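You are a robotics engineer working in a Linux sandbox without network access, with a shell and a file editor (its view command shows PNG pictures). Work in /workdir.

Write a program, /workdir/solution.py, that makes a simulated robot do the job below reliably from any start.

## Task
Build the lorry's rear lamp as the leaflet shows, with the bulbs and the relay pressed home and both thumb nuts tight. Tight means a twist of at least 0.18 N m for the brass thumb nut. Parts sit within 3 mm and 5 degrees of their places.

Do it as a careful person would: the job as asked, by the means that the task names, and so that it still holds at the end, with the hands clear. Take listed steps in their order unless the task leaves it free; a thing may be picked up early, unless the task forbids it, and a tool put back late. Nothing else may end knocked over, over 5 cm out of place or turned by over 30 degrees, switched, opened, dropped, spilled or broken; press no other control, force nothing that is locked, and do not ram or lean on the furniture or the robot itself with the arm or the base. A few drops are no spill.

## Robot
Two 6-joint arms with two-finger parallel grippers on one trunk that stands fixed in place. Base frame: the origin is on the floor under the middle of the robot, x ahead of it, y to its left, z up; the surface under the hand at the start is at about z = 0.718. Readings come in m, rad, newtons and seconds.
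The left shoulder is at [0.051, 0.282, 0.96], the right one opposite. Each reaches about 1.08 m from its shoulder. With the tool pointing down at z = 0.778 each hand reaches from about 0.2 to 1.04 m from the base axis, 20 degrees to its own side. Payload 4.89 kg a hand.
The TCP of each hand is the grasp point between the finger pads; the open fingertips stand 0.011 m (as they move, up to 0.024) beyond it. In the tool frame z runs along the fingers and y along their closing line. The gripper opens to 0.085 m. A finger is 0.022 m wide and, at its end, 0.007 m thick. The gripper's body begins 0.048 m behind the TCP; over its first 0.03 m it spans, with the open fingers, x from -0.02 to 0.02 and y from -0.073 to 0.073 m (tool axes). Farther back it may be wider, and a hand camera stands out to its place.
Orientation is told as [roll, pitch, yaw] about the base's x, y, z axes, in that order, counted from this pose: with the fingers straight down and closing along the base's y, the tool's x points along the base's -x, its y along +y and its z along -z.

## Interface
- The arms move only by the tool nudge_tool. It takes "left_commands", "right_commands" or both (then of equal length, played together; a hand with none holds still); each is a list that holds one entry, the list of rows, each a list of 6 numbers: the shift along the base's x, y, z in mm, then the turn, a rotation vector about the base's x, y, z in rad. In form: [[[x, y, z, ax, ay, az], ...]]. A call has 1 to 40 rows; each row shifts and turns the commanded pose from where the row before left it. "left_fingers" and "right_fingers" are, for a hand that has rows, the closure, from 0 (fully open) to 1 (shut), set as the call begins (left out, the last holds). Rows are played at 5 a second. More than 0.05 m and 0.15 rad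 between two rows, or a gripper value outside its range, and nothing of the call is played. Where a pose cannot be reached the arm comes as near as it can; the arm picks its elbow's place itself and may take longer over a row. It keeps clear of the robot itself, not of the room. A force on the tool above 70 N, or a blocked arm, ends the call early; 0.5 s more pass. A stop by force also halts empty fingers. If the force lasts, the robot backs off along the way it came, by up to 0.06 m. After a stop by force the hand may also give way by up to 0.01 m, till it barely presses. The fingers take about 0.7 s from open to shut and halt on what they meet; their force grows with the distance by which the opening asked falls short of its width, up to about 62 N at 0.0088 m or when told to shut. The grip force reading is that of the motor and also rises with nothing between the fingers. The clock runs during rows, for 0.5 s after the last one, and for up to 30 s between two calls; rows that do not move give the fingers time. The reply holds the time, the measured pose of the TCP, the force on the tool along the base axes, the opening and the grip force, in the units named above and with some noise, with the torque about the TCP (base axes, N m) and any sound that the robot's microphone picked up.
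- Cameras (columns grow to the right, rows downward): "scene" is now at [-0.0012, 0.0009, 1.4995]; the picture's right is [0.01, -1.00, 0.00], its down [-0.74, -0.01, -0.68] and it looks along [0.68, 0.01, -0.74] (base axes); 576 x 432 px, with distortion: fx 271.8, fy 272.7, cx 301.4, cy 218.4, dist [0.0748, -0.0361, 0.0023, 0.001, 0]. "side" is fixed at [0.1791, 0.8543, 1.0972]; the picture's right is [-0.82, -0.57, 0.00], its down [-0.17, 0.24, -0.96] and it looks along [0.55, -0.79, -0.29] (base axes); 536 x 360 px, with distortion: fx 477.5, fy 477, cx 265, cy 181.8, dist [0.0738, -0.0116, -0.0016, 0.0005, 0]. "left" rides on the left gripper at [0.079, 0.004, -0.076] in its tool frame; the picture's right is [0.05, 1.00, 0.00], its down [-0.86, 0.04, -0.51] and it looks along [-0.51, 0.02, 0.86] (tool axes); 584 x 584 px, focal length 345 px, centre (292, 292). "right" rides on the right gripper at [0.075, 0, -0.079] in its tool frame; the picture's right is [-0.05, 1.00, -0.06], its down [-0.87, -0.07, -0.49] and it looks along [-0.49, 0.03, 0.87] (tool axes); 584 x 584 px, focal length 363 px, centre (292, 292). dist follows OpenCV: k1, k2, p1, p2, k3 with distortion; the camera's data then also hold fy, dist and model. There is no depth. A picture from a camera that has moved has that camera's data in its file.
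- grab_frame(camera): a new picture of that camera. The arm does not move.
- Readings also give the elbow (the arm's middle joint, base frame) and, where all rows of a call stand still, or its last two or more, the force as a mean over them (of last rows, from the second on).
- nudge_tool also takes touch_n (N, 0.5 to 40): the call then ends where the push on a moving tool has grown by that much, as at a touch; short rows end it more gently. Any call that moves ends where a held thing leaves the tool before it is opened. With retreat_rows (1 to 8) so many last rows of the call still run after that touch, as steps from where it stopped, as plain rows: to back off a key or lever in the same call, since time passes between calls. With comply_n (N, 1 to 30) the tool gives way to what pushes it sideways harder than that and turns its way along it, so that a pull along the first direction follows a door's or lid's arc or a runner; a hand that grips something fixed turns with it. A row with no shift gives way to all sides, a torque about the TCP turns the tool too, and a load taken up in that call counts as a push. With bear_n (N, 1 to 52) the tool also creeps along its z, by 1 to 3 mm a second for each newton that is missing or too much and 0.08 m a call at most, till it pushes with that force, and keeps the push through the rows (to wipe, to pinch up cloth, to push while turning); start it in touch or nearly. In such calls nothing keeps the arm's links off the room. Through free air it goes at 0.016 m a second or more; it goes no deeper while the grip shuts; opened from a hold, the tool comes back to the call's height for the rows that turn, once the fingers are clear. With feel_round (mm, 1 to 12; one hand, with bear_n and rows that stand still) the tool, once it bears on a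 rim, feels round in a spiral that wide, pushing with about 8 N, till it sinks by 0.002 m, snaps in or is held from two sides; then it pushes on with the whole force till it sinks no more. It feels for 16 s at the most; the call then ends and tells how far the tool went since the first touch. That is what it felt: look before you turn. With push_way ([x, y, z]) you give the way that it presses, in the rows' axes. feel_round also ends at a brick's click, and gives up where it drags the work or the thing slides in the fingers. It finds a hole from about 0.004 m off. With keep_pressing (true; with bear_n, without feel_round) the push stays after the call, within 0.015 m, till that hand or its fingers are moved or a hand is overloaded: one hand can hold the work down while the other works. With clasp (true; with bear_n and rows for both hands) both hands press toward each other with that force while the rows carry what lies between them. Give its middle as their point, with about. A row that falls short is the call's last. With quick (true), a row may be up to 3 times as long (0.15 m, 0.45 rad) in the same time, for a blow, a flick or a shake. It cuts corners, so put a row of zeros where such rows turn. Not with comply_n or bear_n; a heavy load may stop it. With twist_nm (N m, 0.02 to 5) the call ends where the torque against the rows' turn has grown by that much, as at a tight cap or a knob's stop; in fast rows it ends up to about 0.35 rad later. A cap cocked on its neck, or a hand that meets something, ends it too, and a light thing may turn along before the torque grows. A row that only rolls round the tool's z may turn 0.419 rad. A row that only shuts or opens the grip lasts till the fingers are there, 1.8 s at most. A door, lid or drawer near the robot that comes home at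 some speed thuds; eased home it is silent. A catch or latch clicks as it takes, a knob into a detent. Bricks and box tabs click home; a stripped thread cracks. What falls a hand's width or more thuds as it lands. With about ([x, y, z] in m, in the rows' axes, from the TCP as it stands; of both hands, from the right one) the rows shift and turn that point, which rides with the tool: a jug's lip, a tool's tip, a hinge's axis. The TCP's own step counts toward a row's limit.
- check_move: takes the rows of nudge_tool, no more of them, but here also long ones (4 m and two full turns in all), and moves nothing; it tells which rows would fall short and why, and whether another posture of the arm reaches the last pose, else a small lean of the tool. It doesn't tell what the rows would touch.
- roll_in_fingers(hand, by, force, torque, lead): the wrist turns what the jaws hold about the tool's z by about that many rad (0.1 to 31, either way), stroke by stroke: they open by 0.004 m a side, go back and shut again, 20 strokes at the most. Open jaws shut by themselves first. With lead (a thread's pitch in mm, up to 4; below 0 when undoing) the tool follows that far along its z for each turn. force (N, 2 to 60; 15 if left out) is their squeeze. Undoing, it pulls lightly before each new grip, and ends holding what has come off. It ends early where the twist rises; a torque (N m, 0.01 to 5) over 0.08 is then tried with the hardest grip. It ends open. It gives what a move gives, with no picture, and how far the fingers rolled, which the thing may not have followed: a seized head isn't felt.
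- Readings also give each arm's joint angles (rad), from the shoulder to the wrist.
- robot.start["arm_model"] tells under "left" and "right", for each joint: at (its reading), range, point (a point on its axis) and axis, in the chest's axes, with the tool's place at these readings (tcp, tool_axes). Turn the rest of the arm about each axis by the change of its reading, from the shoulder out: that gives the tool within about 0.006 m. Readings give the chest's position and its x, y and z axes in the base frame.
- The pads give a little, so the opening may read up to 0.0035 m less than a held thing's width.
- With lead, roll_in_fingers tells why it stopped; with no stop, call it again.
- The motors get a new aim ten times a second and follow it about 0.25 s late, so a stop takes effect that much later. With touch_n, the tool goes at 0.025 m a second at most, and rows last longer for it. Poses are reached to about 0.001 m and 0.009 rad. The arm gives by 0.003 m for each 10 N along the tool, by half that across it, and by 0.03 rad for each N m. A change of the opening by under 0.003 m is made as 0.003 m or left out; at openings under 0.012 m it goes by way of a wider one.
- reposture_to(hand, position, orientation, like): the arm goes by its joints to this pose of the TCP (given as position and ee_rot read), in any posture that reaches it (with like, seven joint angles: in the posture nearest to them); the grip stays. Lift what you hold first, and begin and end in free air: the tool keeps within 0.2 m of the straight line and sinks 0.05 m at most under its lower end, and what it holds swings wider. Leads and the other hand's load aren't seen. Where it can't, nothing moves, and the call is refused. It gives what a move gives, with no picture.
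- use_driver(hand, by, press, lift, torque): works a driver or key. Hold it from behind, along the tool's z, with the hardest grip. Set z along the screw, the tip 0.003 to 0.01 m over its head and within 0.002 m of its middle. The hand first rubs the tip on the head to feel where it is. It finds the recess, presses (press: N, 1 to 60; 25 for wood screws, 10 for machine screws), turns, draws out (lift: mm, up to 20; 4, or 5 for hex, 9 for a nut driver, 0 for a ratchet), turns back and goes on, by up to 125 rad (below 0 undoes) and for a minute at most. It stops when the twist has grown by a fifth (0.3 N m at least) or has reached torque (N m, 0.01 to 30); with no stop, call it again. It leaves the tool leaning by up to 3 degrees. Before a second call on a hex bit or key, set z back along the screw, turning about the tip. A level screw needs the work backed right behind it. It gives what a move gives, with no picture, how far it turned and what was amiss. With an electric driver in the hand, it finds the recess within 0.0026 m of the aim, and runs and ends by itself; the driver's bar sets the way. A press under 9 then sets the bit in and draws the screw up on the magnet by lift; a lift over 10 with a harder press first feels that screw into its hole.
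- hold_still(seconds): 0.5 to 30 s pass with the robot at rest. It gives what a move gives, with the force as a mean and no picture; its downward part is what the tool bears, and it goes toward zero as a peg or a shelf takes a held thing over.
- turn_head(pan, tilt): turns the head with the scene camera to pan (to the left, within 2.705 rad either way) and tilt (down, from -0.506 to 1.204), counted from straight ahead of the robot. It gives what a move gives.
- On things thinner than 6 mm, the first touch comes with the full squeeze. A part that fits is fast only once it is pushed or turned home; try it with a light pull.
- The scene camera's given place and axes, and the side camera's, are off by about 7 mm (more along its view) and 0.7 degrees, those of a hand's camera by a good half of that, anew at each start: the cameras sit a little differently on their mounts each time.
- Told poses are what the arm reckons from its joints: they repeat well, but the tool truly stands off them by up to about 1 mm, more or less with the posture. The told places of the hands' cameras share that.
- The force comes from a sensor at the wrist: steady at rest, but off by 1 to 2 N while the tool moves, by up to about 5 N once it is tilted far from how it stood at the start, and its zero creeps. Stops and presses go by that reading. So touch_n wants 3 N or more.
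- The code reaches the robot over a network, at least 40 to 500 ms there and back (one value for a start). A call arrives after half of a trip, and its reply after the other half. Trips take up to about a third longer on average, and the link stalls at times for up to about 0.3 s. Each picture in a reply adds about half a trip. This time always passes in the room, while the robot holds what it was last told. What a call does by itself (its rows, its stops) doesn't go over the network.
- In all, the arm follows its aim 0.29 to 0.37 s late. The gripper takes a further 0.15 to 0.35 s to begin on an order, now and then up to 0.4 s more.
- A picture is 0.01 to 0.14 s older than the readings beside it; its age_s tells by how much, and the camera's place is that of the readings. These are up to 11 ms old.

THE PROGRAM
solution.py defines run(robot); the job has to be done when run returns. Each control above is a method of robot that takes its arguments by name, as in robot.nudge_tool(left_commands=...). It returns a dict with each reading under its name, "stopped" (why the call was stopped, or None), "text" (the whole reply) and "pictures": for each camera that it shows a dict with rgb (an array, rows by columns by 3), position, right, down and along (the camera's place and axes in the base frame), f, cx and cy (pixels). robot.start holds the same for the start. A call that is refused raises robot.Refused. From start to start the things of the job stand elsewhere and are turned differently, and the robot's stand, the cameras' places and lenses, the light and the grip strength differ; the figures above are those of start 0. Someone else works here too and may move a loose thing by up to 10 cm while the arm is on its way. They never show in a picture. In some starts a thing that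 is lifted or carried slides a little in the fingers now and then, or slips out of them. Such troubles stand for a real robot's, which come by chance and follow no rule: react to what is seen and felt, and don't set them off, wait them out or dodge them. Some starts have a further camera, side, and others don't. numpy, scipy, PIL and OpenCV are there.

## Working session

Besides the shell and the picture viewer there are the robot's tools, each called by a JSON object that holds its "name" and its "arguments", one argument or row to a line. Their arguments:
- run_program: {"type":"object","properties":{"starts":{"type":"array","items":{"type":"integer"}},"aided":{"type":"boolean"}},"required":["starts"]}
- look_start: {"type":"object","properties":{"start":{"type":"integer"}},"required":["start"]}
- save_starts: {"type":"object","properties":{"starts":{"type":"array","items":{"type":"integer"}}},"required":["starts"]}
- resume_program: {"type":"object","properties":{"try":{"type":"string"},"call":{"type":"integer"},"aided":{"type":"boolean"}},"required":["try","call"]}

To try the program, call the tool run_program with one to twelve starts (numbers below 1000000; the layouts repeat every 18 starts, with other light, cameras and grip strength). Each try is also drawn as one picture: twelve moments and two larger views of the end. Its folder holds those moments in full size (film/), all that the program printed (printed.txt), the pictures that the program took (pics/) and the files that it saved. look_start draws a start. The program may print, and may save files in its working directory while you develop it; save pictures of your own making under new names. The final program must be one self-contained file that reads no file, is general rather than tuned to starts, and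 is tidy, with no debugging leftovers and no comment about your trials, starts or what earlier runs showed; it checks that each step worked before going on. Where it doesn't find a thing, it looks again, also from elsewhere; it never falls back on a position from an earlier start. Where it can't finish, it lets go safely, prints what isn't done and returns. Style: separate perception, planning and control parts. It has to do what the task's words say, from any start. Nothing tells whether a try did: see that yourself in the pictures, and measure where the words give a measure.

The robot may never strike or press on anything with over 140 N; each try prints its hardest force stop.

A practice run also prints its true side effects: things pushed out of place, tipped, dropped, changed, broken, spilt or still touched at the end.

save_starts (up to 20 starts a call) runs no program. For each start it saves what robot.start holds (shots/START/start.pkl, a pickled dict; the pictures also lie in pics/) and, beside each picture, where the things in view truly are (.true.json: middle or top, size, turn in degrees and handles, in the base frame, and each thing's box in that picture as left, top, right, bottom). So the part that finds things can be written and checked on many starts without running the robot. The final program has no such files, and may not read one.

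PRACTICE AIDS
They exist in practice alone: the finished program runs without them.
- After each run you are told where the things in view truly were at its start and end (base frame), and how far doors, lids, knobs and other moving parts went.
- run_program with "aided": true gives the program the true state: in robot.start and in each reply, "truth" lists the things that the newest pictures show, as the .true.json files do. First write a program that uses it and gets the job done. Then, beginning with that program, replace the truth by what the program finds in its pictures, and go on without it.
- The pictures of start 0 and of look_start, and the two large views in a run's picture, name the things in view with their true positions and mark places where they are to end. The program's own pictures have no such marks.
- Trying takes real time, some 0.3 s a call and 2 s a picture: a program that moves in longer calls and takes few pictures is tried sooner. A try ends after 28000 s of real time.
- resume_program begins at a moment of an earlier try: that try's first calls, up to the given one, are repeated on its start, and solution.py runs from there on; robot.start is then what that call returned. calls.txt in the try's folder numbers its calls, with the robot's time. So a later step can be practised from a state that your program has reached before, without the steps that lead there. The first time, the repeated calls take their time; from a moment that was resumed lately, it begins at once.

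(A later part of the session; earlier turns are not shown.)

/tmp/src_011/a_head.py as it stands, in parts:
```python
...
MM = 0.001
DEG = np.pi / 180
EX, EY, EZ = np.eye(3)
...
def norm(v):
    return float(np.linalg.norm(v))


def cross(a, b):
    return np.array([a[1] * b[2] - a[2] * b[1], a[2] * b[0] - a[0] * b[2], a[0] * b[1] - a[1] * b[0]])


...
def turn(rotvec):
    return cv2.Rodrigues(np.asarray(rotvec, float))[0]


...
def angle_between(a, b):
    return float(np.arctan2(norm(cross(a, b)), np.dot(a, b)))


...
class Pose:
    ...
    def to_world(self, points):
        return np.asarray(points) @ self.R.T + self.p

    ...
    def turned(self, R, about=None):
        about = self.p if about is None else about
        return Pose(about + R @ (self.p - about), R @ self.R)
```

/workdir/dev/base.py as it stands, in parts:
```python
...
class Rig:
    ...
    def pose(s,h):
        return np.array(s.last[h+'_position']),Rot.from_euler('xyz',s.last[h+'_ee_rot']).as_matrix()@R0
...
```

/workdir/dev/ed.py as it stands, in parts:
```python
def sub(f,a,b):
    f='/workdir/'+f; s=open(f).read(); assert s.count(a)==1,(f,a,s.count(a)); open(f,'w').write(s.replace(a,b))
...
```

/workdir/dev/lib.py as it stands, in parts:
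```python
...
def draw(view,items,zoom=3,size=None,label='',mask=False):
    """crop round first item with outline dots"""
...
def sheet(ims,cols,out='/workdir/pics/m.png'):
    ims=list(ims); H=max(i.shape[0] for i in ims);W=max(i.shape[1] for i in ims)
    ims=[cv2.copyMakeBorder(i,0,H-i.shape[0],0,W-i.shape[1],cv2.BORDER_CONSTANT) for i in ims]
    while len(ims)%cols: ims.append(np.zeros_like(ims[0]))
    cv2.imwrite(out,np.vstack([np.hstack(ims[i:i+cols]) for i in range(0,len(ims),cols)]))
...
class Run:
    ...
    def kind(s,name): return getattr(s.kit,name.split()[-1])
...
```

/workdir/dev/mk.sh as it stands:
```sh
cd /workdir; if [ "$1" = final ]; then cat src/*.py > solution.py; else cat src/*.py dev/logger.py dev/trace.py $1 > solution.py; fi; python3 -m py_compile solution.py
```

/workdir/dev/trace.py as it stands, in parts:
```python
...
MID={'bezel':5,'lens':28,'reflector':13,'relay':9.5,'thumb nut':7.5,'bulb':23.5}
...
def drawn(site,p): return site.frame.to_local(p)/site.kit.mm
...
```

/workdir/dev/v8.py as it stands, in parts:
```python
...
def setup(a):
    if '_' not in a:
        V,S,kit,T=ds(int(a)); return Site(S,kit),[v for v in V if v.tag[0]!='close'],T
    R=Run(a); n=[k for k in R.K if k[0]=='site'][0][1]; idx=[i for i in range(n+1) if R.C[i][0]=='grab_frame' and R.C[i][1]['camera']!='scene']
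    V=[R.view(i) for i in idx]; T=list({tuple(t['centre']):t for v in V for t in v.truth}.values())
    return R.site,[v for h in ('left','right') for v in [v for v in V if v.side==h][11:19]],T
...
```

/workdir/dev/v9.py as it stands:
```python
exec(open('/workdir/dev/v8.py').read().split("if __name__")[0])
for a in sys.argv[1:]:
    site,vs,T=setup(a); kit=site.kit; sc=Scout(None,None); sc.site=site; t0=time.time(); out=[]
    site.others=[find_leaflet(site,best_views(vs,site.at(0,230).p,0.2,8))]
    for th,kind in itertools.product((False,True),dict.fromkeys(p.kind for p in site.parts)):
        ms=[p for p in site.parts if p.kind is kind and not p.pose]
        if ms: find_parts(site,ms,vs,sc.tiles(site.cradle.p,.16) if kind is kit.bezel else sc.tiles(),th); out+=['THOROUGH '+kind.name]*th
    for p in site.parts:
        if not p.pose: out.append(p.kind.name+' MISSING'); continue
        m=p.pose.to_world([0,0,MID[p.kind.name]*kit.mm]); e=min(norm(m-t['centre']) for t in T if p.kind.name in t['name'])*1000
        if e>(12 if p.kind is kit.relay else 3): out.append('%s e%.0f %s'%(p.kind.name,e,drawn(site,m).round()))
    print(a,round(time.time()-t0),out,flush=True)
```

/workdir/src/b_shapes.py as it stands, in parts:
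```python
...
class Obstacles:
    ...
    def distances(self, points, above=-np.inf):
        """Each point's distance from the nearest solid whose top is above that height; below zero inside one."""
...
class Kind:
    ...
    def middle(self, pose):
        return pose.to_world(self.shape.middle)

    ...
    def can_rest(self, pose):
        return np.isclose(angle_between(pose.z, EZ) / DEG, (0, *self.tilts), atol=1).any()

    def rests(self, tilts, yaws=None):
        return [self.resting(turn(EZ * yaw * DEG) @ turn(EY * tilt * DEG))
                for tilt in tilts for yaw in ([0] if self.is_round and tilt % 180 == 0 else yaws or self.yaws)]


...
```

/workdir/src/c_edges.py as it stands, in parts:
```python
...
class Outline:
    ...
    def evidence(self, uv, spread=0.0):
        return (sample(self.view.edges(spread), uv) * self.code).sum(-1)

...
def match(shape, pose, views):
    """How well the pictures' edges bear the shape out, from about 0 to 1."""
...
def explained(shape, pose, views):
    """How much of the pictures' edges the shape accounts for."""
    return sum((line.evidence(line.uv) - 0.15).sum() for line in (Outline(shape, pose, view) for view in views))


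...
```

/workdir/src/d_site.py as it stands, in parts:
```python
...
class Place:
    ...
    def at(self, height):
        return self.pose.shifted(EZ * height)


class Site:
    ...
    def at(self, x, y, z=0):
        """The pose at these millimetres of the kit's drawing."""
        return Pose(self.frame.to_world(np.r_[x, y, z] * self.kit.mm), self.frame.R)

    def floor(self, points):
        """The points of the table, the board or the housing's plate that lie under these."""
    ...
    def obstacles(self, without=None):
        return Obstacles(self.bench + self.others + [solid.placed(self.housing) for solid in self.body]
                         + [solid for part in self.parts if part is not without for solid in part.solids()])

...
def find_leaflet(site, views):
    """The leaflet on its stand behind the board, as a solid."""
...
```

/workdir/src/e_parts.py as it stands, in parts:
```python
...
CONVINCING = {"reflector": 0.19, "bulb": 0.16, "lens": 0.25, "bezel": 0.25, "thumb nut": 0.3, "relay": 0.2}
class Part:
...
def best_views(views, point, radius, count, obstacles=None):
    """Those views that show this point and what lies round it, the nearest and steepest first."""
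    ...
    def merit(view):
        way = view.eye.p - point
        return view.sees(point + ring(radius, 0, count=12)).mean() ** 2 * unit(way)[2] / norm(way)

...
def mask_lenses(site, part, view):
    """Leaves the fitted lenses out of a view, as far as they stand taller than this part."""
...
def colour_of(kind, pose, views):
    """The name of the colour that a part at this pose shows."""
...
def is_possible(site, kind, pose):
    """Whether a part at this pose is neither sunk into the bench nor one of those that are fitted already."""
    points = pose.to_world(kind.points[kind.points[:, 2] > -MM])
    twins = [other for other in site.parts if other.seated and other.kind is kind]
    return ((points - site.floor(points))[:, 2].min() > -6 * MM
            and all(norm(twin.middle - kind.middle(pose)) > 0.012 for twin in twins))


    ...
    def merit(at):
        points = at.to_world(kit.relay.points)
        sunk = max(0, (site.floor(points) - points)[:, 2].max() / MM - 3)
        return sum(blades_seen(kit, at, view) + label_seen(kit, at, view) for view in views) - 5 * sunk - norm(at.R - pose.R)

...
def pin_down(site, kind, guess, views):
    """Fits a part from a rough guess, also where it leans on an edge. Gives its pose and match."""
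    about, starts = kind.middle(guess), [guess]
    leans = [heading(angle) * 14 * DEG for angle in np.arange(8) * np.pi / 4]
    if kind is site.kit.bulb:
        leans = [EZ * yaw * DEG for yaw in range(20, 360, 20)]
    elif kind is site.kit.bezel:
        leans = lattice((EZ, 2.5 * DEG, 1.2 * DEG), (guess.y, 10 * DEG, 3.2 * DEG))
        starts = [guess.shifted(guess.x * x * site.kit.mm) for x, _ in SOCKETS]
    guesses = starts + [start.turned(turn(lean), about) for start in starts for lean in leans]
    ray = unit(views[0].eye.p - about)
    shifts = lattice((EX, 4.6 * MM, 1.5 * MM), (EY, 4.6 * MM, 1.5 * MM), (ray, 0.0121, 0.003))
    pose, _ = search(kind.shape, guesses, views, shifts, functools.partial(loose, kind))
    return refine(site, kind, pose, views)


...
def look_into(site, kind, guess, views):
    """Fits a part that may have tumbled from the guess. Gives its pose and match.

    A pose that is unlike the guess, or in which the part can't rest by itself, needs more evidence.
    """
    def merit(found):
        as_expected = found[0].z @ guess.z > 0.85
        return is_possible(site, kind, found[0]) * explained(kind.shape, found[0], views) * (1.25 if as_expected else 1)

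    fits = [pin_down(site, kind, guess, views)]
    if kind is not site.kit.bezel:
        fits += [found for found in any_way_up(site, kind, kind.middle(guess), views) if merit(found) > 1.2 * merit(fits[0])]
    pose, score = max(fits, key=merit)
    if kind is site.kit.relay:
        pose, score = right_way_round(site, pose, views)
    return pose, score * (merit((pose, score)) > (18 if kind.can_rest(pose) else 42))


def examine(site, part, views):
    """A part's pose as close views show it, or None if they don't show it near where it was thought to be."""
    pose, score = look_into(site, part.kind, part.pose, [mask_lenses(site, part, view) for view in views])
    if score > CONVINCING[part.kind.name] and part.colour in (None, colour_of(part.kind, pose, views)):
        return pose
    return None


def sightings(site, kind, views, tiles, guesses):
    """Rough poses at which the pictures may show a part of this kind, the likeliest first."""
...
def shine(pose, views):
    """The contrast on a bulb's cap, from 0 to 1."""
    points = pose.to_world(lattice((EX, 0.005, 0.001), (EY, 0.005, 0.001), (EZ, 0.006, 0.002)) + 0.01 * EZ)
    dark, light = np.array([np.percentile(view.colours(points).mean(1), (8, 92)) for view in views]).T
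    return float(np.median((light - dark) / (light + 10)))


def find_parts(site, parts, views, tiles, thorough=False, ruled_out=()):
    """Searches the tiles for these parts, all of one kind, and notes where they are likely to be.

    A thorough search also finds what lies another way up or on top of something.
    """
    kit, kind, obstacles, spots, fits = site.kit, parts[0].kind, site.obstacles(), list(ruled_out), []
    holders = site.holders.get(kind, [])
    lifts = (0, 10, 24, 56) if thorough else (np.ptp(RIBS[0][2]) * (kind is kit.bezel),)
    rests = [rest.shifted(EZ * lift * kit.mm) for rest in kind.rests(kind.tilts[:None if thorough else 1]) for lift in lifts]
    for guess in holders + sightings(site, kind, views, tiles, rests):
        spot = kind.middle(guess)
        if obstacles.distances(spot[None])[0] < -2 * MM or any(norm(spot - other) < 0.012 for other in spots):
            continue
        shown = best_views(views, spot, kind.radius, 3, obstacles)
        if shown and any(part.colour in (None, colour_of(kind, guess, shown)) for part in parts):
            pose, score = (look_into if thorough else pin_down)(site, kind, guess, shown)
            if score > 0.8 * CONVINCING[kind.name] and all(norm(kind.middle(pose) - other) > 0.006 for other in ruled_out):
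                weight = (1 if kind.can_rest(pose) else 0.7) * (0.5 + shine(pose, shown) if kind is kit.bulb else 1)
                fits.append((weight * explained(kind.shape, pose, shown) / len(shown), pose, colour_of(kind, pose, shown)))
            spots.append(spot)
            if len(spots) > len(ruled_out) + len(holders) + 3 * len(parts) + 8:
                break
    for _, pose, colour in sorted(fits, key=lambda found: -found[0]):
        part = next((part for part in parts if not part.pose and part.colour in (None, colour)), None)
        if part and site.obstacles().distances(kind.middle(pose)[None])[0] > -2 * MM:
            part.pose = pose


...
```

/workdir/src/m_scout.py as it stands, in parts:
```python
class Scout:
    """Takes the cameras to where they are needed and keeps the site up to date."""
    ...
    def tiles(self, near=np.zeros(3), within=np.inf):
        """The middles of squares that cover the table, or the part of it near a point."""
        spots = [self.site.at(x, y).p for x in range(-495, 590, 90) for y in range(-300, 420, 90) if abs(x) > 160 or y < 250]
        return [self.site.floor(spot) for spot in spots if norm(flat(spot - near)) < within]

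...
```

```bash
cd /workdir; cat dev/v8.py dev/v11.py dev/ed.py; cat dev/lib.py
```

```text
exec(open('/workdir/dev/lib.py').read())
import time
def setup(a):
    if '_' not in a:
        V,S,kit,T=ds(int(a)); return Site(S,kit),[v for v in V if v.tag[0]!='close'],T
    R=Run(a); n=[k for k in R.K if k[0]=='site'][0][1]; idx=[i for i in range(n+1) if R.C[i][0]=='grab_frame' and R.C[i][1]['camera']!='scene']
    V=[R.view(i) for i in idx]; T=list({tuple(t['centre']):t for v in V for t in v.truth}.values())
    return R.site,[v for h in ('left','right') for v in [v for v in V if v.side==h][11:19]],T
if __name__=='__main__':
  for a in sys.argv[1:]:
    site,vs,T=setup(a); kit=site.kit; kind=kit.bulb; sc=Scout(None,None); sc.site=site; t0=time.time()
    site.others=[find_leaflet(site,best_views(vs,site.at(0,230).p,0.2,8))]
    B=[t for t in T if 'bulb' in t['name']]; O=[t for t in T if any(k in t['name'] for k in('refl','lens','nut','relay'))]; ob=site.obstacles(); out=[]; spots=[]
    for i,g in enumerate(site.holders[kind]+sightings(site,kind,vs,sc.tiles(),kind.rests(kind.tilts[:1]))):
        m=kind.middle(g)
        if ob.distances(m[None])[0]<-2*MM or any(norm(flat(m-t['centre']))<t['size'][0]/2 for t in O) or any(norm(m-o)<.012 for o in spots): continue
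        sh=best_views(vs,m,kind.radius,3,ob)
        if not sh: continue
        spots.append(m); P,s=pin_down(site,kind,g,sh); e=min(norm(P.to_world([0,0,23.5*kit.mm])-t['centre']) for t in B)*1000
        out.append((s*(.5+shine(P,sh)),'%s%d:s%.2f x%d h%.1f t%d'%('*' if e<4 else '~' if e<25 else '',len(spots),s,explained(kind.shape,P,sh)/len(sh),shine(P,sh),round(angle_between(P.z,EZ)/DEG))+('' if e<25 else '(%d,%d,%d)'%tuple(drawn(site,kind.middle(P))))))
        if len(spots)>24: break
    out.sort(reverse=True); print(a,' | '.join(o for k,(_,o) in enumerate(out) if k<5 or o[0]=='*'),flush=True)
exec(open('/workdir/dev/v8.py').read().split("if __name__")[0])
ims=[]
for a in sys.argv[1:]:
    site,vs,T=setup(a); kit=site.kit; kind=kit.bulb; ob=site.obstacles()
    for t in [t for t in T if 'bulb' in t['name']]:
        c=np.array(t['centre']); sh=best_views(vs,c,kind.radius,3,ob); tile=site.floor(c)
        G=sightings(site,kind,vs,[tile],kind.rests((80,)))
        P,s=look_into(site,kind,kind.rests((80,))[0].shifted(tile),sh)
        print(a,drawn(site,c).round(),len(sh),[(round(norm(kind.middle(g)-c)*1000),round(float(scan(kind.shape,g,best_views(vs,tile,.065,2),np.zeros((1,3)),1.8,7.)[0]),2)) for g in G[:3]],'s%.2f'%s,[round(explained(kind.shape,P,[v])) for v in sh])
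        ims+=[crop(v,c,.04,150) for v in (sh*3)[:3]]
sheet(ims,9)
def sub(f,a,b):
    f='/workdir/'+f; s=open(f).read(); assert s.count(a)==1,(f,a,s.count(a)); open(f,'w').write(s.replace(a,b))
def between(f,a,z,b):
    f='/workdir/'+f; s=open(f).read(); assert s.count(a)==1,(f,a,s.count(a)); i=s.index(a); j=s.index(z,i+1) if z else len(s); open(f,'w').write(s[:i]+b+s[j:])
import glob,pickle,sys,os
for _f in sorted(glob.glob('/workdir/src/[a-y]_*.py')): exec(compile(open(_f).read(),_f,'exec'))
np.set_printoptions(precision=2,suppress=True,linewidth=200)
R0=np.diag([-1.,1.,-1.])
CAL=pickle.load(open('/workdir/dev/cal.pkl','rb'))
def mount(e): return Pose(e[:3]*1e-3,turn(e[3:6]*1e-3))
def load(f,h,m=Pose()):
    d=pickle.load(open(f,'rb')); l=d['last']
    v=View(d['pic'],m,Pose(l[h+'_position'],Rotation.from_euler('xyz',l[h+'_ee_rot']).as_matrix()@R0),l[h+'_opening']); v.d=d
    return v
def draw(view,items,zoom=3,size=None,label='',mask=False):
    """crop round first item with outline dots"""
    lines=[Outline(s,p,view,5) for s,p in items]
    uv=np.vstack([l.uv for l in lines]+[view.project(items[0][1].p)[None]]); c=(uv.min(0)+uv.max(0))/2; r=np.ptp(uv,axis=0).max()/2*1.15+8
    W=size or int(2*r*zoom); z=W/(2*r)
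    M=np.array([[z,0,W/2-c[0]*z],[0,z,W/2-c[1]*z]]); src=view.rgb[:,:,::-1].copy()
    if mask: src[...,2]=np.where(view.clear>0,src[...,2],np.minimum(src[...,2].astype(int)+50,255))
    im=cv2.warpAffine(src,M,(W,W),flags=cv2.INTER_CUBIC)
    for l in lines:
        for p,e in zip(l.uv,l.evidence(l.uv)):
            q=(M@np.r_[p,1]*16).round().astype(int); cv2.circle(im,tuple(q),18,(0,255,0) if e>0.4 else (255,0,255),-1,cv2.LINE_AA,4)
    cv2.putText(im,label,(3,14),0,.5,(0,255,255),1,cv2.LINE_AA)
    return im
def sheet(ims,cols,out='/workdir/pics/m.png'):
    ims=list(ims); H=max(i.shape[0] for i in ims);W=max(i.shape[1] for i in ims)
    ims=[cv2.copyMakeBorder(i,0,H-i.shape[0],0,W-i.shape[1],cv2.BORDER_CONSTANT) for i in ims]
    while len(ims)%cols: ims.append(np.zeros_like(ims[0]))
    cv2.imwrite(out,np.vstack([np.hstack(ims[i:i+cols]) for i in range(0,len(ims),cols)]))
def calls(run):
    out=[]; f=open('/workdir/runs/%s/calls.pkl'%run,'rb')
    while True:
        try: out.append(pickle.load(f))
        except EOFError: return out
def unpic(p): return dict(p,rgb=cv2.imdecode(p['rgb'],1))
exec(open('/workdir/dev/cals.txt').read())
def cal(s,h):
    c=np.array(CALS[s,h]); return Pose(c[:3],turn(c[3:6])),Pose(c[6:9],turn(EZ*c[9])),Kit(c[10])
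def views_of(run,mounts=None):
    s=int(run.split('start')[1]); rd={}; out={}
    for i,(n,kw,rep) in enumerate(calls(run)):
        if n!='grab_frame': rd.update(rep)
        elif kw['camera'] in ('left','right'):
            h=kw['camera']; m=mounts[h] if mounts else cal(s,h)[0]
            v=View(unpic(rep['pictures'][h]),m,Pose(rd[h+'_position'],Rotation.from_euler('xyz',rd[h+'_ee_rot']).as_matrix()@R0),rd[h+'_opening']); v.truth=rep.get('truth'); v.side=h; v.n=i; out[i]=v
    return out
def crop(v,c,r,W=300):
    uv=v.project(np.array(c)); k=r*v.f[0]/v.depth(np.array(c)); z=W/2/k
    return cv2.warpAffine(v.rgb[:,:,::-1].copy(),np.array([[z,0,W/2-uv[0]*z],[0,z,W/2-uv[1]*z]]),(W,W),flags=cv2.INTER_CUBIC)
def dataset(run):
    L=open('/workdir/runs/%s/log.txt'%run).read().split('\n'); C={}
    for l in L:
        if l.startswith('CAL'): c=np.array(eval(l[l.index('['):l.index(']')+1])); C[l.split()[1]]=(Pose(c[:3],turn(c[3:6])),Pose(c[6:9],turn(EZ*c[9])),c[10])
    V=views_of(run,{h:c[0] for h,c in C.items()}); T={}
    for l in L:
        if l.startswith('VIEW'): w=l.split(); V[int(w[1])].tag=w[2:]
    for v in V.values():
        for t in v.truth:
            if any(k in t['name'] for k in ('reflector','bulb','lens','nut','relay','bezel','leaflet','housing')) and not any(norm(np.array(t['centre'])-u['centre'])<0.004 for u in T.values()): T[len(T)]=t
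    return list(V.values()),C,list(T.values())
def ds(s):
    run=[os.path.basename(os.path.dirname(f)) for f in glob.glob('/workdir/runs/*_start%d/cal2.pkl'%s)][0]
    V,_,T=dataset(run); C=pickle.load(open('/workdir/runs/%s/cal2.pkl'%run,'rb'))
    S=Pose((C['left'][2]+C['right'][2])/2,C['left'][3])
    for v in V:
        c=C[v.side]; v.told=v.told.shifted(S.p-c[2]); v.tool=v.tool.shifted(S.p-c[2]); v.eye=v.told@Pose(c[0],c[1]); v.mask_hand()
    return V,S,Kit((C['left'][4]+C['right'][4])/2),T
def closeups(V,t): return [v for v in V if v.tag[0]=='close' and norm(np.array(eval(v.tag[2]))-t['centre'])<0.004]
def keeps(run):
    out=[]; f=open('/workdir/runs/%s/keep.pkl'%run,'rb')
    while True:
        try: out.append(pickle.load(f))
        except EOFError: return out
MID={'bezel':5,'lens':28,'reflector':13,'relay':9.5,'thumb nut':7.5,'bulb':23.5}
class Run:
    def __init__(s,run):
        s.name=run; s.C=calls(run); s.K=keeps(run); s.s=[k for k in s.K if k[0]=='site'][0][2]; s.site=Site(Pose(*s.s['frame']),Kit(s.s['scale'])); s.kit=s.site.kit
        s.rd={}; rd={}
        for i,(n,kw,rep) in enumerate(s.C):
            if n!='grab_frame': rd=dict(rd,**rep)
            s.rd[i]=rd
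    def kind(s,name): return getattr(s.kit,name.split()[-1])
    def view(s,i):
        n,kw,rep=s.C[i]; h=kw['camera']; rd=s.rd[i]; b=s.s['bias'][h]; p=unpic(rep['pictures'][h])
        v=View(dict(p,position=p['position']+b),Pose(*s.s[h]),Pose(rd[h+'_position']+b,Rotation.from_euler('xyz',rd[h+'_ee_rot']).as_matrix()@R0),rd[h+'_opening']); v.truth=rep.get('truth'); v.side=h; v.n=i
        return v
    def before(s,i,k=1): return [s.view(j) for j in [j for j in range(i+1) if s.C[j][0]=='grab_frame'][-k:]]
def drawn(site,p): return site.frame.to_local(p)/site.kit.mm
```

```bash
cd /workdir; python3 - <<'E'
exec(open('/workdir/dev/ed.py').read())
sub('src/e_parts.py','''                weight = (1 if kind.can_rest(pose) else 0.7) * (0.5 + shine(pose, shown) if kind is kit.bulb else 1)
                fits.append((weight * explained(kind.shape, pose, shown) / len(shown), pose, colour_of(kind, pose, shown)))
''','''                if kind is kit.bulb:
                    score = (0.5 + shine(pose, shown)) * explained(kind.shape, pose, shown) / len(shown)
                fits.append((score * (1 if kind.can_rest(pose) else 0.7), pose, colour_of(kind, pose, shown)))
''')
sub('src/e_parts.py','''        if part and site.obstacles().distances(kind.middle(pose)[None])[0] > -2 * MM:''','''        if part and site.obstacles().distances(kind.middle(pose)[None])[0] > (6 if kind is kit.bulb else -2) * MM:''')
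E
(python3 dev/v9.py 1 4 011_start0 011_start7 > /tmp/a.txt 2>&1 &  python3 dev/v9.py 011_start8 011_start1 011_start9 011_start11 > /tmp/b.txt 2>&1; wait); cat /tmp/a.txt /tmp/b.txt
```

```text
1 97 ['reflector e12 [-445. -213.  -22.]', 'bulb e174 [-251.   84.    3.]']
4 97 ['reflector e6 [-470.  104.  -17.]', 'reflector e365 [ 60. 135.  -2.]']
011_start0 98 []
011_start7 97 []
011_start8 114 ['bulb e196 [-250.   84.    3.]']
011_start1 87 []
011_start9 99 []
011_start11 87 []
```

```bash
cd /workdir; cat > dev/v12.py <<'E'
exec(open('/workdir/dev/v8.py').read().split("if __name__")[0])
a,name=sys.argv[1:3]
site,vs,T=setup(a); kit=site.kit; sc=Scout(None,None); sc.site=site
site.others=[find_leaflet(site,best_views(vs,site.at(0,230).p,0.2,8))]
ims=[]
_pd=pin_down
def pin_down(site,kind,g,sh):
    P,s=_pd(site,kind,g,sh)
    if kind.name==name and s>.1:
        m=P.to_world([0,0,MID[name]*kit.mm]); e=min(norm(m-t['centre']) for t in T if name in t['name'])*1000
        print('e%.0f'%e,drawn(site,kind.middle(P)).round(),'t%.0f'%(angle_between(P.z,EZ)/DEG),'s%.2f x%.0f h%.2f'%(s,explained(kind.shape,P,sh)/len(sh),shine(P,sh)),len(sh))
        if len(ims)<24: ims.extend(draw(v,[(kind.shape,P)],size=200,label='e%.0f s%.2f'%(e,s)) for v in (sh*3)[:3])
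    return P,s
for kind in dict.fromkeys(p.kind for p in site.parts):
    ms=[p for p in site.parts if p.kind is kind and not p.pose]
    find_parts(site,ms,vs,sc.tiles(site.cradle.p,.16) if kind is kit.bezel else sc.tiles(),False)
    if kind.name==name: break
for t in T:
    if name in t['name'] or 'bezel' in t['name']: print(t['name'],drawn(site,np.array(t['centre'])).round(),t['tilt'])
print(drawn(site,site.parts[0].pose.p))
sheet(ims,6,'/workdir/pics/%s.png'%name)
E
(python3 dev/v12.py 4 reflector > /tmp/a.txt 2>&1 &  python3 dev/v12.py 011_start8 bulb > /tmp/b.txt 2>&1; wait); cat /tmp/a.txt /tmp/b.txt
```

```text
e1 [-309.   69.    5.] t0 s0.31 x34 h0.38 3
e6 [-470.  104.  -11.] t1 s0.40 x59 h0.28 1
e292 [-17. 148.   6.] t14 s0.27 x37 h0.24 3
e365 [ 60. 135.   5.] t0 s0.20 x24 h0.18 3
e1 [-396.  214.    1.] t16 s0.27 x30 h0.69 3
e218 [-102.  153.    6.] t18 s0.24 x22 h0.19 3
e636 [342. 133.  -2.] t13 s0.10 x1 h0.49 3
e407 [108. 117.   8.] t19 s0.11 x6 h0.60 3
e349 [ 34. -41.   7.] t15 s0.10 x-2 h0.55 3
e898 [606. -32.  -2.] t14 s0.12 x1 h0.22 1
lamp reflector [-308.   70.   -2.] 0
lamp reflector [-468.  104.  -11.] 0
lamp reflector [-395.  213.   -5.] 15
chrome lamp bezel [-21. 148.   0.] 0
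[-20.84 147.34  -4.95]
e96 [-249.  -37.   13.] t15 s0.17 x-1 h0.75 3
e143 [-249.   24.   12.] t5 s0.15 x2 h0.80 3
e196 [-251.   83.   13.] t6 s0.13 x5 h0.78 3
e1 [ -44. -125.  -11.] t80 s0.23 x17 h0.62 2
e143 [-0. 17. 13.] t80 s0.11 x-10 h0.14 3
e1 [-452.   52.  -11.] t80 s0.25 x15 h0.62 3
e115 [ 45. -41.  13.] t80 s0.10 x0 h0.72 2
e611 [563. 104.   0.] t78 s0.11 x-0 h0.26 1
e165 [58.  7. 23.] t121 s0.11 x-7 h0.76 3
e18 [-309. -119.  -10.] t96 s0.11 x-1 h0.17 2
e91 [  9. -60.  17.] t80 s0.12 x-1 h0.21 2
e606 [547.  77. -20.] t80 s0.11 x-3 h0.12 1
e276 [-40. 183.   6.] t80 s0.11 x1 h0.04 3
chrome lamp bezel [  0. 156.  -0.] 0
lamp bulb [-460.   46.  -13.] 81
lamp bulb [-313. -111.  -11.] 98
lamp bulb [ -51. -117.  -13.] 80
[ -0.06 156.01  -5.03]
```

```bash
cd /workdir; python3 - <<'E'
exec(open('/workdir/dev/ed.py').read())
sub('src/e_parts.py','''    """Fits a part that may have tumbled from the guess. Gives its pose and match.

    A pose that is unlike the guess, or in which the part can't rest by itself, needs more evidence.
    """
''','''    """Fits a part that may have tumbled from the guess; an unlike pose needs more evidence. Gives its pose and match."""
''')
sub('src/e_parts.py','''    return pose, score * (merit((pose, score)) > (18 if kind.can_rest(pose) else 42))
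''','''    return pose, score * is_possible(site, kind, pose)
''')
sub('src/e_parts.py','''    pose, score = look_into(site, part.kind, part.pose, [mask_lenses(site, part, view) for view in views])
    if score > CONVINCING[part.kind.name] and part.colour in (None, colour_of(part.kind, pose, views)):
        return pose
    return None
''','''    kind = part.kind
    pose, score = look_into(site, kind, part.pose, [mask_lenses(site, part, view) for view in views])
    enough = (18 if kind.can_rest(pose) else 42) * (0.8 if pose.z @ part.pose.z > 0.85 else 1)
    is_seen = score > CONVINCING[kind.name] and explained(kind.shape, pose, views) > enough
    return pose if is_seen and part.colour in (None, colour_of(kind, pose, views)) else None
''')
sub('src/e_parts.py','''        leans = [EZ * yaw * DEG for yaw in range(20, 360, 20)]
''','''        leans = [EZ * yaw * DEG for yaw in range(20, 360, 20)]
        starts.append(guess.turned(turn(cross(EZ, guess.z) * 18 * DEG), about))
''')
E
(python3 dev/v12.py 1 bulb > /tmp/a.txt 2>&1 &  python3 dev/v12.py 011_start8 bulb > /tmp/b.txt 2>&1; wait); cat /tmp/a.txt /tmp/b.txt
```

```text
e196 [-250.  -35.   14.] t3 s0.25 x0 h0.71 3
e181 [-250.   24.   14.] t6 s0.25 x1 h0.71 3
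e174 [-248.   85.   13.] t14 s0.21 x2 h0.74 3
e228 [-441. -204.  -20.] t101 s0.14 x-0 h0.61 1
e1 [-436.   85.  -11.] t80 s0.18 x5 h0.60 3
e173 [67. 46. 17.] t90 s0.10 x-6 h0.79 3
e199 [-83.  49.  22.] t83 s0.12 x-6 h0.79 3
e0 [  36. -131.  -11.] t80 s0.32 x24 h0.62 3
e171 [-1. 48. 14.] t96 s0.12 x-17 h0.77 3
e120 [-378.  -79.  -14.] t81 s0.12 x-0 h0.03 2
e198 [-72.  47.  17.] t90 s0.12 x-15 h0.77 3
e176 [-91.   2.  23.] t65 s0.12 x-18 h0.46 3
e188 [-103.   14.   19.] t81 s0.11 x-8 h0.78 3
e179 [91. 47. 13.] t119 s0.12 x-7 h0.11 3
e162 [-25.  28.  19.] t82 s0.10 x-5 h0.75 3
chrome lamp bezel [-13. 168.   0.] 0
lamp bulb [  30. -140.  -14.] 80
lamp bulb [-436.   74.  -14.] 80
lamp bulb [-444.   42.  -14.] 80
[-13.67 168.09  -5.04]
e96 [-249.  -37.   13.] t14 s0.17 x-1 h0.75 3
e143 [-249.   24.   12.] t5 s0.15 x2 h0.81 3
e196 [-251.   83.   13.] t6 s0.13 x5 h0.78 3
e1 [ -44. -125.  -11.] t80 s0.23 x17 h0.62 2
e143 [-0. 17. 13.] t80 s0.11 x-10 h0.14 3
e1 [-452.   52.  -11.] t80 s0.25 x15 h0.62 3
e115 [ 45. -41.  13.] t80 s0.10 x0 h0.72 2
e621 [572. 109. -24.] t99 s0.12 x1 h0.11 1
e165 [58.  7. 23.] t121 s0.11 x-7 h0.76 3
e1 [-308. -120.  -11.] t96 s0.23 x18 h0.59 2
e91 [  9. -60.  17.] t80 s0.12 x-1 h0.21 2
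e595 [541.  70.  -0.] t97 s0.15 x-4 h0.14 1
e276 [-40. 183.   6.] t80 s0.11 x1 h0.04 3
chrome lamp bezel [  0. 156.  -0.] 0
lamp bulb [-460.   46.  -13.] 81
lamp bulb [-313. -111.  -11.] 98
lamp bulb [ -51. -117.  -13.] 80
[ -0.06 156.01  -5.03]
```

```bash
cd /workdir; python3 dev/v11.py 1; cat > /tmp/q.py <<'E'
exec(open('/workdir/dev/v8.py').read().split("if __name__")[0])
site,vs,T=setup('1'); kit=site.kit; sc=Scout(None,None); sc.site=site; kind=kit.bulb
G=sightings(site,kind,vs,sc.tiles(),kind.rests((80,)))
for i,g in enumerate(G[:80]):
    e=min(norm(g.to_world([0,0,23.5*kit.mm])-t['centre']) for t in T if 'bulb' in t['name'])*1000
    if e<40: print(i,round(e),drawn(site,kind.middle(g)).round())
print(len(G))
E
python3 /tmp/q.py
```

```text
1 [  30. -140.  -14.] 3 [(11, 0.11), (30, 0.04), (21, 0.05)] s0.32 [12, 31, 27]
1 [-436.   74.  -14.] 3 [(10, 0.16), (34, 0.11), (12, 0.11)] s0.18 [5, 5, 5]
1 [-444.   42.  -14.] 3 [(40, 0.19), (9, 0.12), (36, 0.07)] s0.00 [-1, 3, -5]
11 2 [-434.   86.  -11.]
22 18 [  35. -133.  -11.]
42 15 [-456.   44.  -11.]
51 4 [-453.   44.  -11.]
67 3 [-440.   63.  -11.]
217
```

View /workdir/pics/m.png

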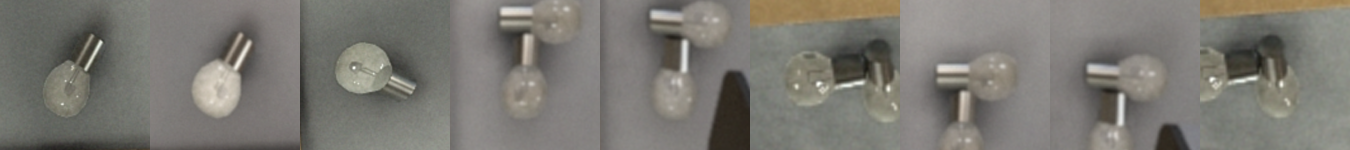

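```bash
cd /workdir; python3 - <<'E'
exec(open('/workdir/dev/ed.py').read())
sub('src/e_parts.py','''        if obstacles.distances(spot[None])[0] < -2 * MM or any(norm(spot - other) < 0.012 for other in spots):
            continue
''','''        is_taken = obstacles.distances(spot[None])[0] < -2 * MM or any(norm(spot - other) < 0.012 for other in spots)
        if is_taken or (site.floor(spot)[2] > site.housing.p[2] - MM and not thorough):
            continue
''')
E
(python3 dev/v9.py 1  > /tmp/a.txt 2>&1 &  python3 dev/fake.py 3 > /tmp/b.txt 2>&1; wait); cat /tmp/a.txt; tail -5 /tmp/b.txt; sh dev/mk.sh
```

```text
1 60 ['reflector e12 [-445. -213.  -22.]', 'bulb e174 [-250.   84.    3.]']
Stopped: a bulb did not get to its seat: no grip has room.
Not done: right bulb, left lens, middle lens, right lens, bezel, left thumb nut, right thumb nut, relay.
time 451.7999999999994 pics 110
```

{"name": "run_program", "arguments": {
  "starts": [12,13,14,15,16,17],
  "aided": true
}}

```text
start 12: the program ran to its end; ended at 1916 s after 694 calls; force stops 0; side effects: none; picture: runs/012_start12/film.png
truly, at the start (base frame, m): lamp reflector middle [0.729, 0.411, 0.726], turned 57.0 degrees; amber lamp lens middle [0.534, -0.223, 0.74], turned 106.0 degrees; lamp reflector middle [0.701, 0.282, 0.734], turned -33.0 degrees; red lamp lens middle [0.84, -0.449, 0.74], turned 65.0 degrees; lamp reflector middle [0.839, 0.212, 0.734], turned 161.0 degrees; white lamp lens middle [0.618, -0.374, 0.749], turned -81.0 degrees; chrome lamp bezel middle [0.869, -0.054, 0.736], turned -74.0 degrees; lamp bulb middle [0.637, 0.217, 0.732], turned -54.0 degrees; lamp bulb middle [0.602, 0.093, 0.724], turned 34.0 degrees; lamp bulb middle [0.797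, 0.148, 0.732], turned -125.0 degrees; brass thumb nut middle [0.804, -0.327, 0.729], turned -52.0 degrees; brass thumb nut middle [0.847, -0.303, 0.729], turned 131.0 degrees; flasher relay middle [0.815, -0.229, 0.735], turned -119.0 degrees; rear lamp housing middle [0.709, -0.034, 0.742], turned -92.0 degrees; lamp kit board middle [0.76, -0.035, 0.725], turned -92.0 degrees
truly, at the end (base frame, m): lamp reflector middle [0.734, 0.042, 0.75], turned 9.0 degrees; amber lamp lens middle [0.735, 0.042, 0.764], turned 119.0 degrees; lamp reflector middle [0.732, -0.034, 0.75], turned -120.0 degrees; red lamp lens middle [0.732, -0.034, 0.764], turned 132.0 degrees; lamp reflector middle [0.729, -0.11, 0.75], turned 88.0 degrees; white lamp lens middle [0.729, -0.11, 0.764], turned -25.0 degrees; chrome lamp bezel middle [0.732, -0.034, 0.746], turned 88.0 degrees; lamp bulb middle [0.735, 0.042, 0.76], turned 27.0 degrees; lamp bulb middle [0.73, -0.111, 0.76], turned 89.0 degrees; lamp bulb middle [0.732, -0.035, 0.76], turned 32.0 degrees; brass thumb nut middle [0.727, -0.173, 0.758], turned 28.0 degrees; brass thumb nut middle [0.737, 0.104, 0.758], turned -164.0 degrees; flasher relay middle [0.668, -0.07, 0.754], turned -91.0 degrees; teal bike shorts middle [0.702, -0.605, 0.746], its own corners (two of the hem, then the upper outer ends) [[0.655, -0.593, 0.715], [0.656, -0.711, 0.715], [0.765, -0.729, 0.718], [0.796, -0.58, 0.716]], the middle of its top edge [0.721, -0.682, 0.715], 19% lying open
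truly, parts that move: brown carton left wall turns from 90 (shut) to 0 (open) degrees: 2 at the start, 2 to 2 on the way, 2 at the end; brown carton front bottom flap turns from 90 (shut) to 0 (open) degrees: 0 at the start, 0 to 0 on the way, 0 at the end; brown carton left bottom flap turns from 90 (shut) to 0 (open) degrees: 0 at the start, 0 to 0 on the way, 0 at the end
The lamp is built.

start 13: the program ran to its end; ended at 1528 s after 584 calls; force stops 0; side effects: none; picture: runs/012_start13/film.png
truly, at the start (base frame, m): lamp reflector middle [0.704, 0.313, 0.733], turned 136.0 degrees; amber lamp lens middle [0.832, -0.288, 0.748], turned 57.0 degrees; lamp reflector middle [0.948, 0.428, 0.724], turned -17.0 degrees; red lamp lens middle [0.658, -0.333, 0.748], turned 45.0 degrees; lamp reflector middle [0.968, 0.235, 0.732], turned -50.0 degrees; white lamp lens middle [0.711, -0.254, 0.748], turned -101.0 degrees; chrome lamp bezel middle [0.895, -0.044, 0.735], turned 97.0 degrees; lamp bulb middle [0.787, 0.393, 0.722], turned -127.0 degrees; lamp bulb middle [0.622, 0.214, 0.722], turned 45.0 degrees; lamp bulb middle [0.87, 0.312, 0.731], turned -106.0 degrees; brass thumb nut middle [0.93, -0.407, 0.728], turned 22.0 degrees; brass thumb nut middle [0.98, -0.313, 0.719], turned 102.0 degrees; flasher relay middle [0.809, -0.463, 0.725], turned 59.0 degrees; rear lamp housing middle [0.745, -0.018, 0.741], turned -93.0 degrees; lamp kit board middle [0.799, -0.02, 0.724], turned -93.0 degrees
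truly, at the end (base frame, m): lamp reflector middle [0.773, 0.061, 0.749], turned 65.0 degrees; amber lamp lens middle [0.772, 0.061, 0.764], turned 87.0 degrees; lamp reflector middle [0.769, -0.019, 0.749], turned -2.0 degrees; red lamp lens middle [0.769, -0.019, 0.764], turned 77.0 degrees; lamp reflector middle [0.765, -0.099, 0.749], turned -108.0 degrees; white lamp lens middle [0.765, -0.099, 0.764], turned -56.0 degrees; chrome lamp bezel middle [0.769, -0.019, 0.745], turned 87.0 degrees; lamp bulb middle [0.769, -0.019, 0.76], turned 150.0 degrees; lamp bulb middle [0.765, -0.099, 0.76], turned 84.0 degrees; lamp bulb middle [0.773, 0.061, 0.76], turned 151.0 degrees; brass thumb nut middle [0.762, -0.165, 0.758], turned -15.0 degrees; brass thumb nut middle [0.777, 0.127, 0.758], turned 65.0 degrees; flasher relay middle [0.701, -0.056, 0.754], turned -93.0 degrees; teal bike shorts middle [0.732, -0.589, 0.744], its own corners (two of the hem, then the upper outer ends) [[0.685, -0.576, 0.712], [0.685, -0.695, 0.712], [0.794, -0.714, 0.716], [0.826, -0.566, 0.714]], the middle of its top edge [0.75, -0.666, 0.713], 19% lying open
The lamp is built.

start 14: the program ran to its end; ended at 1299 s after 553 calls; force stops 0; side effects: none; picture: runs/012_start14/film.png
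truly, at the start (base frame, m): lamp reflector middle [0.924, 0.324, 0.736], turned -163.0 degrees; amber lamp lens middle [0.599, -0.221, 0.742], turned 124.0 degrees; lamp reflector middle [0.989, 0.386, 0.727], turned -59.0 degrees; red lamp lens middle [0.839, -0.264, 0.751], turned 50.0 degrees; lamp reflector middle [0.924, 0.213, 0.736], turned -111.0 degrees; white lamp lens middle [0.737, -0.368, 0.751], turned 173.0 degrees; chrome lamp bezel middle [0.925, 0.031, 0.738], turned 104.0 degrees; lamp bulb middle [0.746, 0.292, 0.734], turned 68.0 degrees; lamp bulb middle [0.82, 0.283, 0.734], turned 4.0 degrees; lamp bulb middle [0.638, 0.388, 0.725], turned 111.0 degrees; brass thumb nut middle [0.629, -0.081, 0.722], turned 14.0 degrees; brass thumb nut middle [0.96, -0.276, 0.731], turned -156.0 degrees; flasher relay middle [0.935, -0.371, 0.737], turned -114.0 degrees; rear lamp housing middle [0.763, -0.004, 0.744], turned -87.0 degrees; teal bike shorts middle [0.806, -0.574, 0.748], its own corners (two of the hem, then the upper outer ends) [[0.758, -0.566, 0.716], [0.769, -0.684, 0.716], [0.879, -0.692, 0.719], [0.897, -0.541, 0.718]], the middle of its top edge [0.831, -0.649, 0.716], 19% lying open; lamp kit board middle [0.815, -0.002, 0.727], turned -87.0 degrees
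truly, at the end (base frame, m): lamp reflector middle [0.783, 0.075, 0.751], turned 166.0 degrees; amber lamp lens middle [0.783, 0.075, 0.766], turned 138.0 degrees; lamp reflector middle [0.786, -0.003, 0.751], turned -29.0 degrees; red lamp lens middle [0.787, -0.003, 0.766], turned 96.0 degrees; lamp reflector middle [0.79, -0.08, 0.751], turned 177.0 degrees; white lamp lens middle [0.79, -0.08, 0.766], turned -133.0 degrees; chrome lamp bezel middle [0.786, -0.002, 0.748], turned 93.0 degrees; lamp bulb middle [0.786, -0.003, 0.762], turned 162.0 degrees; lamp bulb middle [0.783, 0.074, 0.762], turned 72.0 degrees; lamp bulb middle [0.79, -0.08, 0.762], turned -16.0 degrees; brass thumb nut middle [0.779, 0.138, 0.76], turned -70.0 degrees; brass thumb nut middle [0.794, -0.144, 0.76], turned -156.0 degrees; flasher relay middle [0.725, -0.045, 0.756], turned -87.0 degrees; teal bike shorts middle [0.806, -0.574, 0.748], its own corners (two of the hem, then the upper outer ends) [[0.758, -0.566, 0.716], [0.769, -0.684, 0.716], [0.879, -0.692, 0.719], [0.897, -0.541, 0.718]], the middle of its top edge [0.831, -0.649, 0.716], 19% lying open
truly, parts that move: brown carton back top flap turns from 90 (shut) to 0 (open) degrees: 0 at the start, 0 to 0 on the way, 0 at the end
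The lamp is built.

start 15: the program ran to its end; ended at 905 s after 440 calls; force stops 0; side effects: none; picture: runs/012_start15/film.png
truly, at the start (base frame, m): lamp reflector middle [0.802, 0.348, 0.74], turned -128.0 degrees; amber lamp lens middle [0.659, -0.389, 0.755], turned -150.0 degrees; lamp reflector middle [0.829, 0.268, 0.74], turned -76.0 degrees; red lamp lens middle [0.764, -0.341, 0.755], turned 38.0 degrees; lamp reflector middle [0.887, 0.305, 0.74], turned 19.0 degrees; white lamp lens middle [0.603, -0.252, 0.752], turned 41.0 degrees; chrome lamp bezel middle [0.891, -0.045, 0.742], turned 105.0 degrees; lamp bulb middle [0.646, 0.306, 0.729], turned 37.0 degrees; lamp bulb middle [0.811, 0.173, 0.738], turned -66.0 degrees; lamp bulb middle [0.609, 0.023, 0.729], turned -142.0 degrees; brass thumb nut middle [0.842, -0.407, 0.735], turned 153.0 degrees; brass thumb nut middle [0.884, -0.215, 0.735], turned 95.0 degrees; flasher relay middle [0.891, -0.394, 0.741], turned -46.0 degrees; rear lamp housing middle [0.735, -0.013, 0.748], turned -94.0 degrees; teal bike shorts middle [0.704, -0.584, 0.751], its own corners (two of the hem, then the upper outer ends) [[0.657, -0.57, 0.72], [0.654, -0.688, 0.72], [0.762, -0.71, 0.723], [0.799, -0.563, 0.721]], the middle of its top edge [0.72, -0.662, 0.72], 19% lying open; lamp kit board middle [0.788, -0.018, 0.731], turned -94.0 degrees
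truly, at the end (base frame, m): lamp reflector middle [0.765, 0.063, 0.756], turned -147.0 degrees; amber lamp lens middle [0.659, -0.389, 0.755], turned -150.0 degrees; lamp reflector middle [0.752, -0.094, 0.756], turned 132.0 degrees; red lamp lens middle [0.764, -0.341, 0.755], turned 38.0 degrees; lamp reflector middle [0.758, -0.016, 0.756], turned -60.0 degrees; white lamp lens middle [0.603, -0.252, 0.752], turned 41.0 degrees; chrome lamp bezel middle [0.891, -0.045, 0.742], turned 105.0 degrees; lamp bulb middle [0.758, -0.015, 0.766], turned 88.0 degrees; lamp bulb middle [0.765, 0.063, 0.766], turned 43.0 degrees; lamp bulb middle [0.609, 0.023, 0.729], turned -142.0 degrees; brass thumb nut middle [0.843, -0.407, 0.735], turned 153.0 degrees; brass thumb nut middle [0.884, -0.215, 0.735], turned 95.0 degrees; flasher relay middle [0.891, -0.394, 0.741], turned -46.0 degrees; teal bike shorts middle [0.704, -0.584, 0.751], its own corners (two of the hem, then the upper outer ends) [[0.657, -0.57, 0.72], [0.654, -0.688, 0.72], [0.762, -0.71, 0.723], [0.799, -0.563, 0.721]], the middle of its top edge [0.72, -0.662, 0.72], 19% lying open
Stopped: a bulb is not to be found.
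Not done: right bulb, left lens, middle lens, right lens, bezel, left thumb nut, right thumb nut, relay.

start 16: the program ran to its end; ended at 1371 s after 572 calls; force stops 0; side effects: none; picture: runs/012_start16/film.png
truly, at the start (base frame, m): lamp reflector middle [1.007, 0.358, 0.739], turned 89.0 degrees; amber lamp lens middle [0.707, -0.385, 0.756], turned -142.0 degrees; lamp reflector middle [0.596, -0.01, 0.733], turned 132.0 degrees; red lamp lens middle [0.713, -0.282, 0.756], turned 125.0 degrees; lamp reflector middle [0.602, 0.158, 0.733], turned 93.0 degrees; white lamp lens middle [0.833, -0.334, 0.756], turned 74.0 degrees; chrome lamp bezel middle [0.934, -0.049, 0.744], turned -104.0 degrees; lamp bulb middle [0.94, 0.161, 0.739], turned -97.0 degrees; lamp bulb middle [0.909, 0.38, 0.731], turned -163.0 degrees; lamp bulb middle [0.709, 0.307, 0.735], turned -135.0 degrees; brass thumb nut middle [0.877, -0.396, 0.736], turned -58.0 degrees; brass thumb nut middle [0.848, -0.255, 0.736], turned -88.0 degrees; flasher relay middle [0.963, -0.298, 0.743], turned -37.0 degrees; teal bike shorts middle [0.77, -0.595, 0.753], its own corners (two of the hem, then the upper outer ends) [[0.723, -0.582, 0.721], [0.722, -0.7, 0.721], [0.83, -0.72, 0.725], [0.864, -0.572, 0.723]], the middle of its top edge [0.787, -0.672, 0.721], 19% lying open; rear lamp housing middle [0.79, -0.024, 0.75], turned -93.0 degrees; lamp kit board middle [0.843, -0.027, 0.732], turned -93.0 degrees
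truly, at the end (base frame, m): lamp reflector middle [0.809, -0.103, 0.757], turned -24.0 degrees; amber lamp lens middle [0.819, 0.053, 0.772], turned -117.0 degrees; lamp reflector middle [0.819, 0.053, 0.757], turned 116.0 degrees; red lamp lens middle [0.814, -0.024, 0.772], turned 175.0 degrees; lamp reflector middle [0.814, -0.025, 0.757], turned 40.0 degrees; white lamp lens middle [0.809, -0.103, 0.772], turned 121.0 degrees; chrome lamp bezel middle [0.814, -0.025, 0.754], turned -94.0 degrees; lamp bulb middle [0.819, 0.052, 0.768], turned 54.0 degrees; lamp bulb middle [0.814, -0.026, 0.768], turned 143.0 degrees; lamp bulb middle [0.809, -0.104, 0.768], turned -179.0 degrees; brass thumb nut middle [0.805, -0.168, 0.766], turned -50.0 degrees; brass thumb nut middle [0.823, 0.117, 0.766], turned -56.0 degrees; flasher relay middle [0.747, -0.061, 0.762], turned -94.0 degrees; teal bike shorts middle [0.77, -0.595, 0.753], its own corners (two of the hem, then the upper outer ends) [[0.723, -0.582, 0.721], [0.722, -0.7, 0.721], [0.83, -0.72, 0.725], [0.864, -0.572, 0.723]], the middle of its top edge [0.787, -0.672, 0.721], 19% lying open
truly, parts that move: brown carton left wall turns from 90 (shut) to 0 (open) degrees: 2 at the start, 2 to 2 on the way, 2 at the end; brown carton back wall turns from 90 (shut) to 0 (open) degrees: 178 at the start, 178 to 178 on the way, 178 at the end; brown carton back bottom flap turns from 90 (shut) to 0 (open) degrees: 0 at the start, 0 to 0 on the way, 0 at the end
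The lamp is built.

start 17: the program ran to its end; ended at 1322 s after 592 calls; force stops 1, the hardest at 70 N; side effects: none; picture: runs/012_start17/film.png
truly, at the start (base frame, m): lamp reflector middle [0.6, 0.409, 0.743], turned 107.0 degrees; amber lamp lens middle [0.676, -0.233, 0.757], turned -114.0 degrees; lamp reflector middle [0.897, 0.55, 0.734], turned -9.0 degrees; red lamp lens middle [0.877, -0.303, 0.748], turned 31.0 degrees; lamp reflector middle [0.56, 0.514, 0.734], turned -23.0 degrees; white lamp lens middle [0.725, -0.11, 0.757], turned 79.0 degrees; chrome lamp bezel middle [0.848, 0.12, 0.745], turned -87.0 degrees; lamp bulb middle [0.592, 0.292, 0.735], turned -146.0 degrees; lamp bulb middle [0.716, 0.459, 0.741], turned -70.0 degrees; lamp bulb middle [0.709, 0.532, 0.732], turned -18.0 degrees; brass thumb nut middle [0.818, -0.07, 0.737], turned 126.0 degrees; brass thumb nut middle [0.963, -0.242, 0.729], turned -89.0 degrees; flasher relay middle [0.946, -0.164, 0.735], turned -117.0 degrees; rear lamp housing middle [0.701, 0.113, 0.75], turned -87.0 degrees; lamp kit board middle [0.752, 0.116, 0.734], turned -87.0 degrees
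truly, at the end (base frame, m): lamp reflector middle [0.724, 0.117, 0.758], turned 76.0 degrees; amber lamp lens middle [0.72, 0.192, 0.772], turned -79.0 degrees; lamp reflector middle [0.727, 0.041, 0.758], turned -96.0 degrees; red lamp lens middle [0.723, 0.117, 0.772], turned 93.0 degrees; lamp reflector middle [0.72, 0.192, 0.758], turned -33.0 degrees; white lamp lens middle [0.727, 0.041, 0.772], turned 129.0 degrees; chrome lamp bezel middle [0.724, 0.117, 0.754], turned -88.0 degrees; lamp bulb middle [0.727, 0.041, 0.768], turned 158.0 degrees; lamp bulb middle [0.721, 0.192, 0.768], turned -33.0 degrees; lamp bulb middle [0.724, 0.116, 0.768], turned 129.0 degrees; brass thumb nut middle [0.73, -0.021, 0.766], turned -143.0 degrees; brass thumb nut middle [0.718, 0.254, 0.766], turned -22.0 degrees; flasher relay middle [0.663, 0.076, 0.762], turned -87.0 degrees; teal bike shorts middle [0.739, -0.457, 0.755], its own corners (two of the hem, then the upper outer ends) [[0.691, -0.449, 0.723], [0.702, -0.566, 0.723], [0.812, -0.575, 0.726], [0.83, -0.425, 0.725]], the middle of its top edge [0.764, -0.532, 0.723], 18% lying open; folded orange bike shorts middle [0.587, -0.789, 0.746], turned 4.0 degrees; folded black bike shorts middle [0.591, -0.808, 0.729], turned 1.0 degrees
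truly, parts that move: brown carton back bottom flap turns from 90 (shut) to 0 (open) degrees: 0 at the start, 0 to 0 on the way, 0 at the end
The lamp is built.
```

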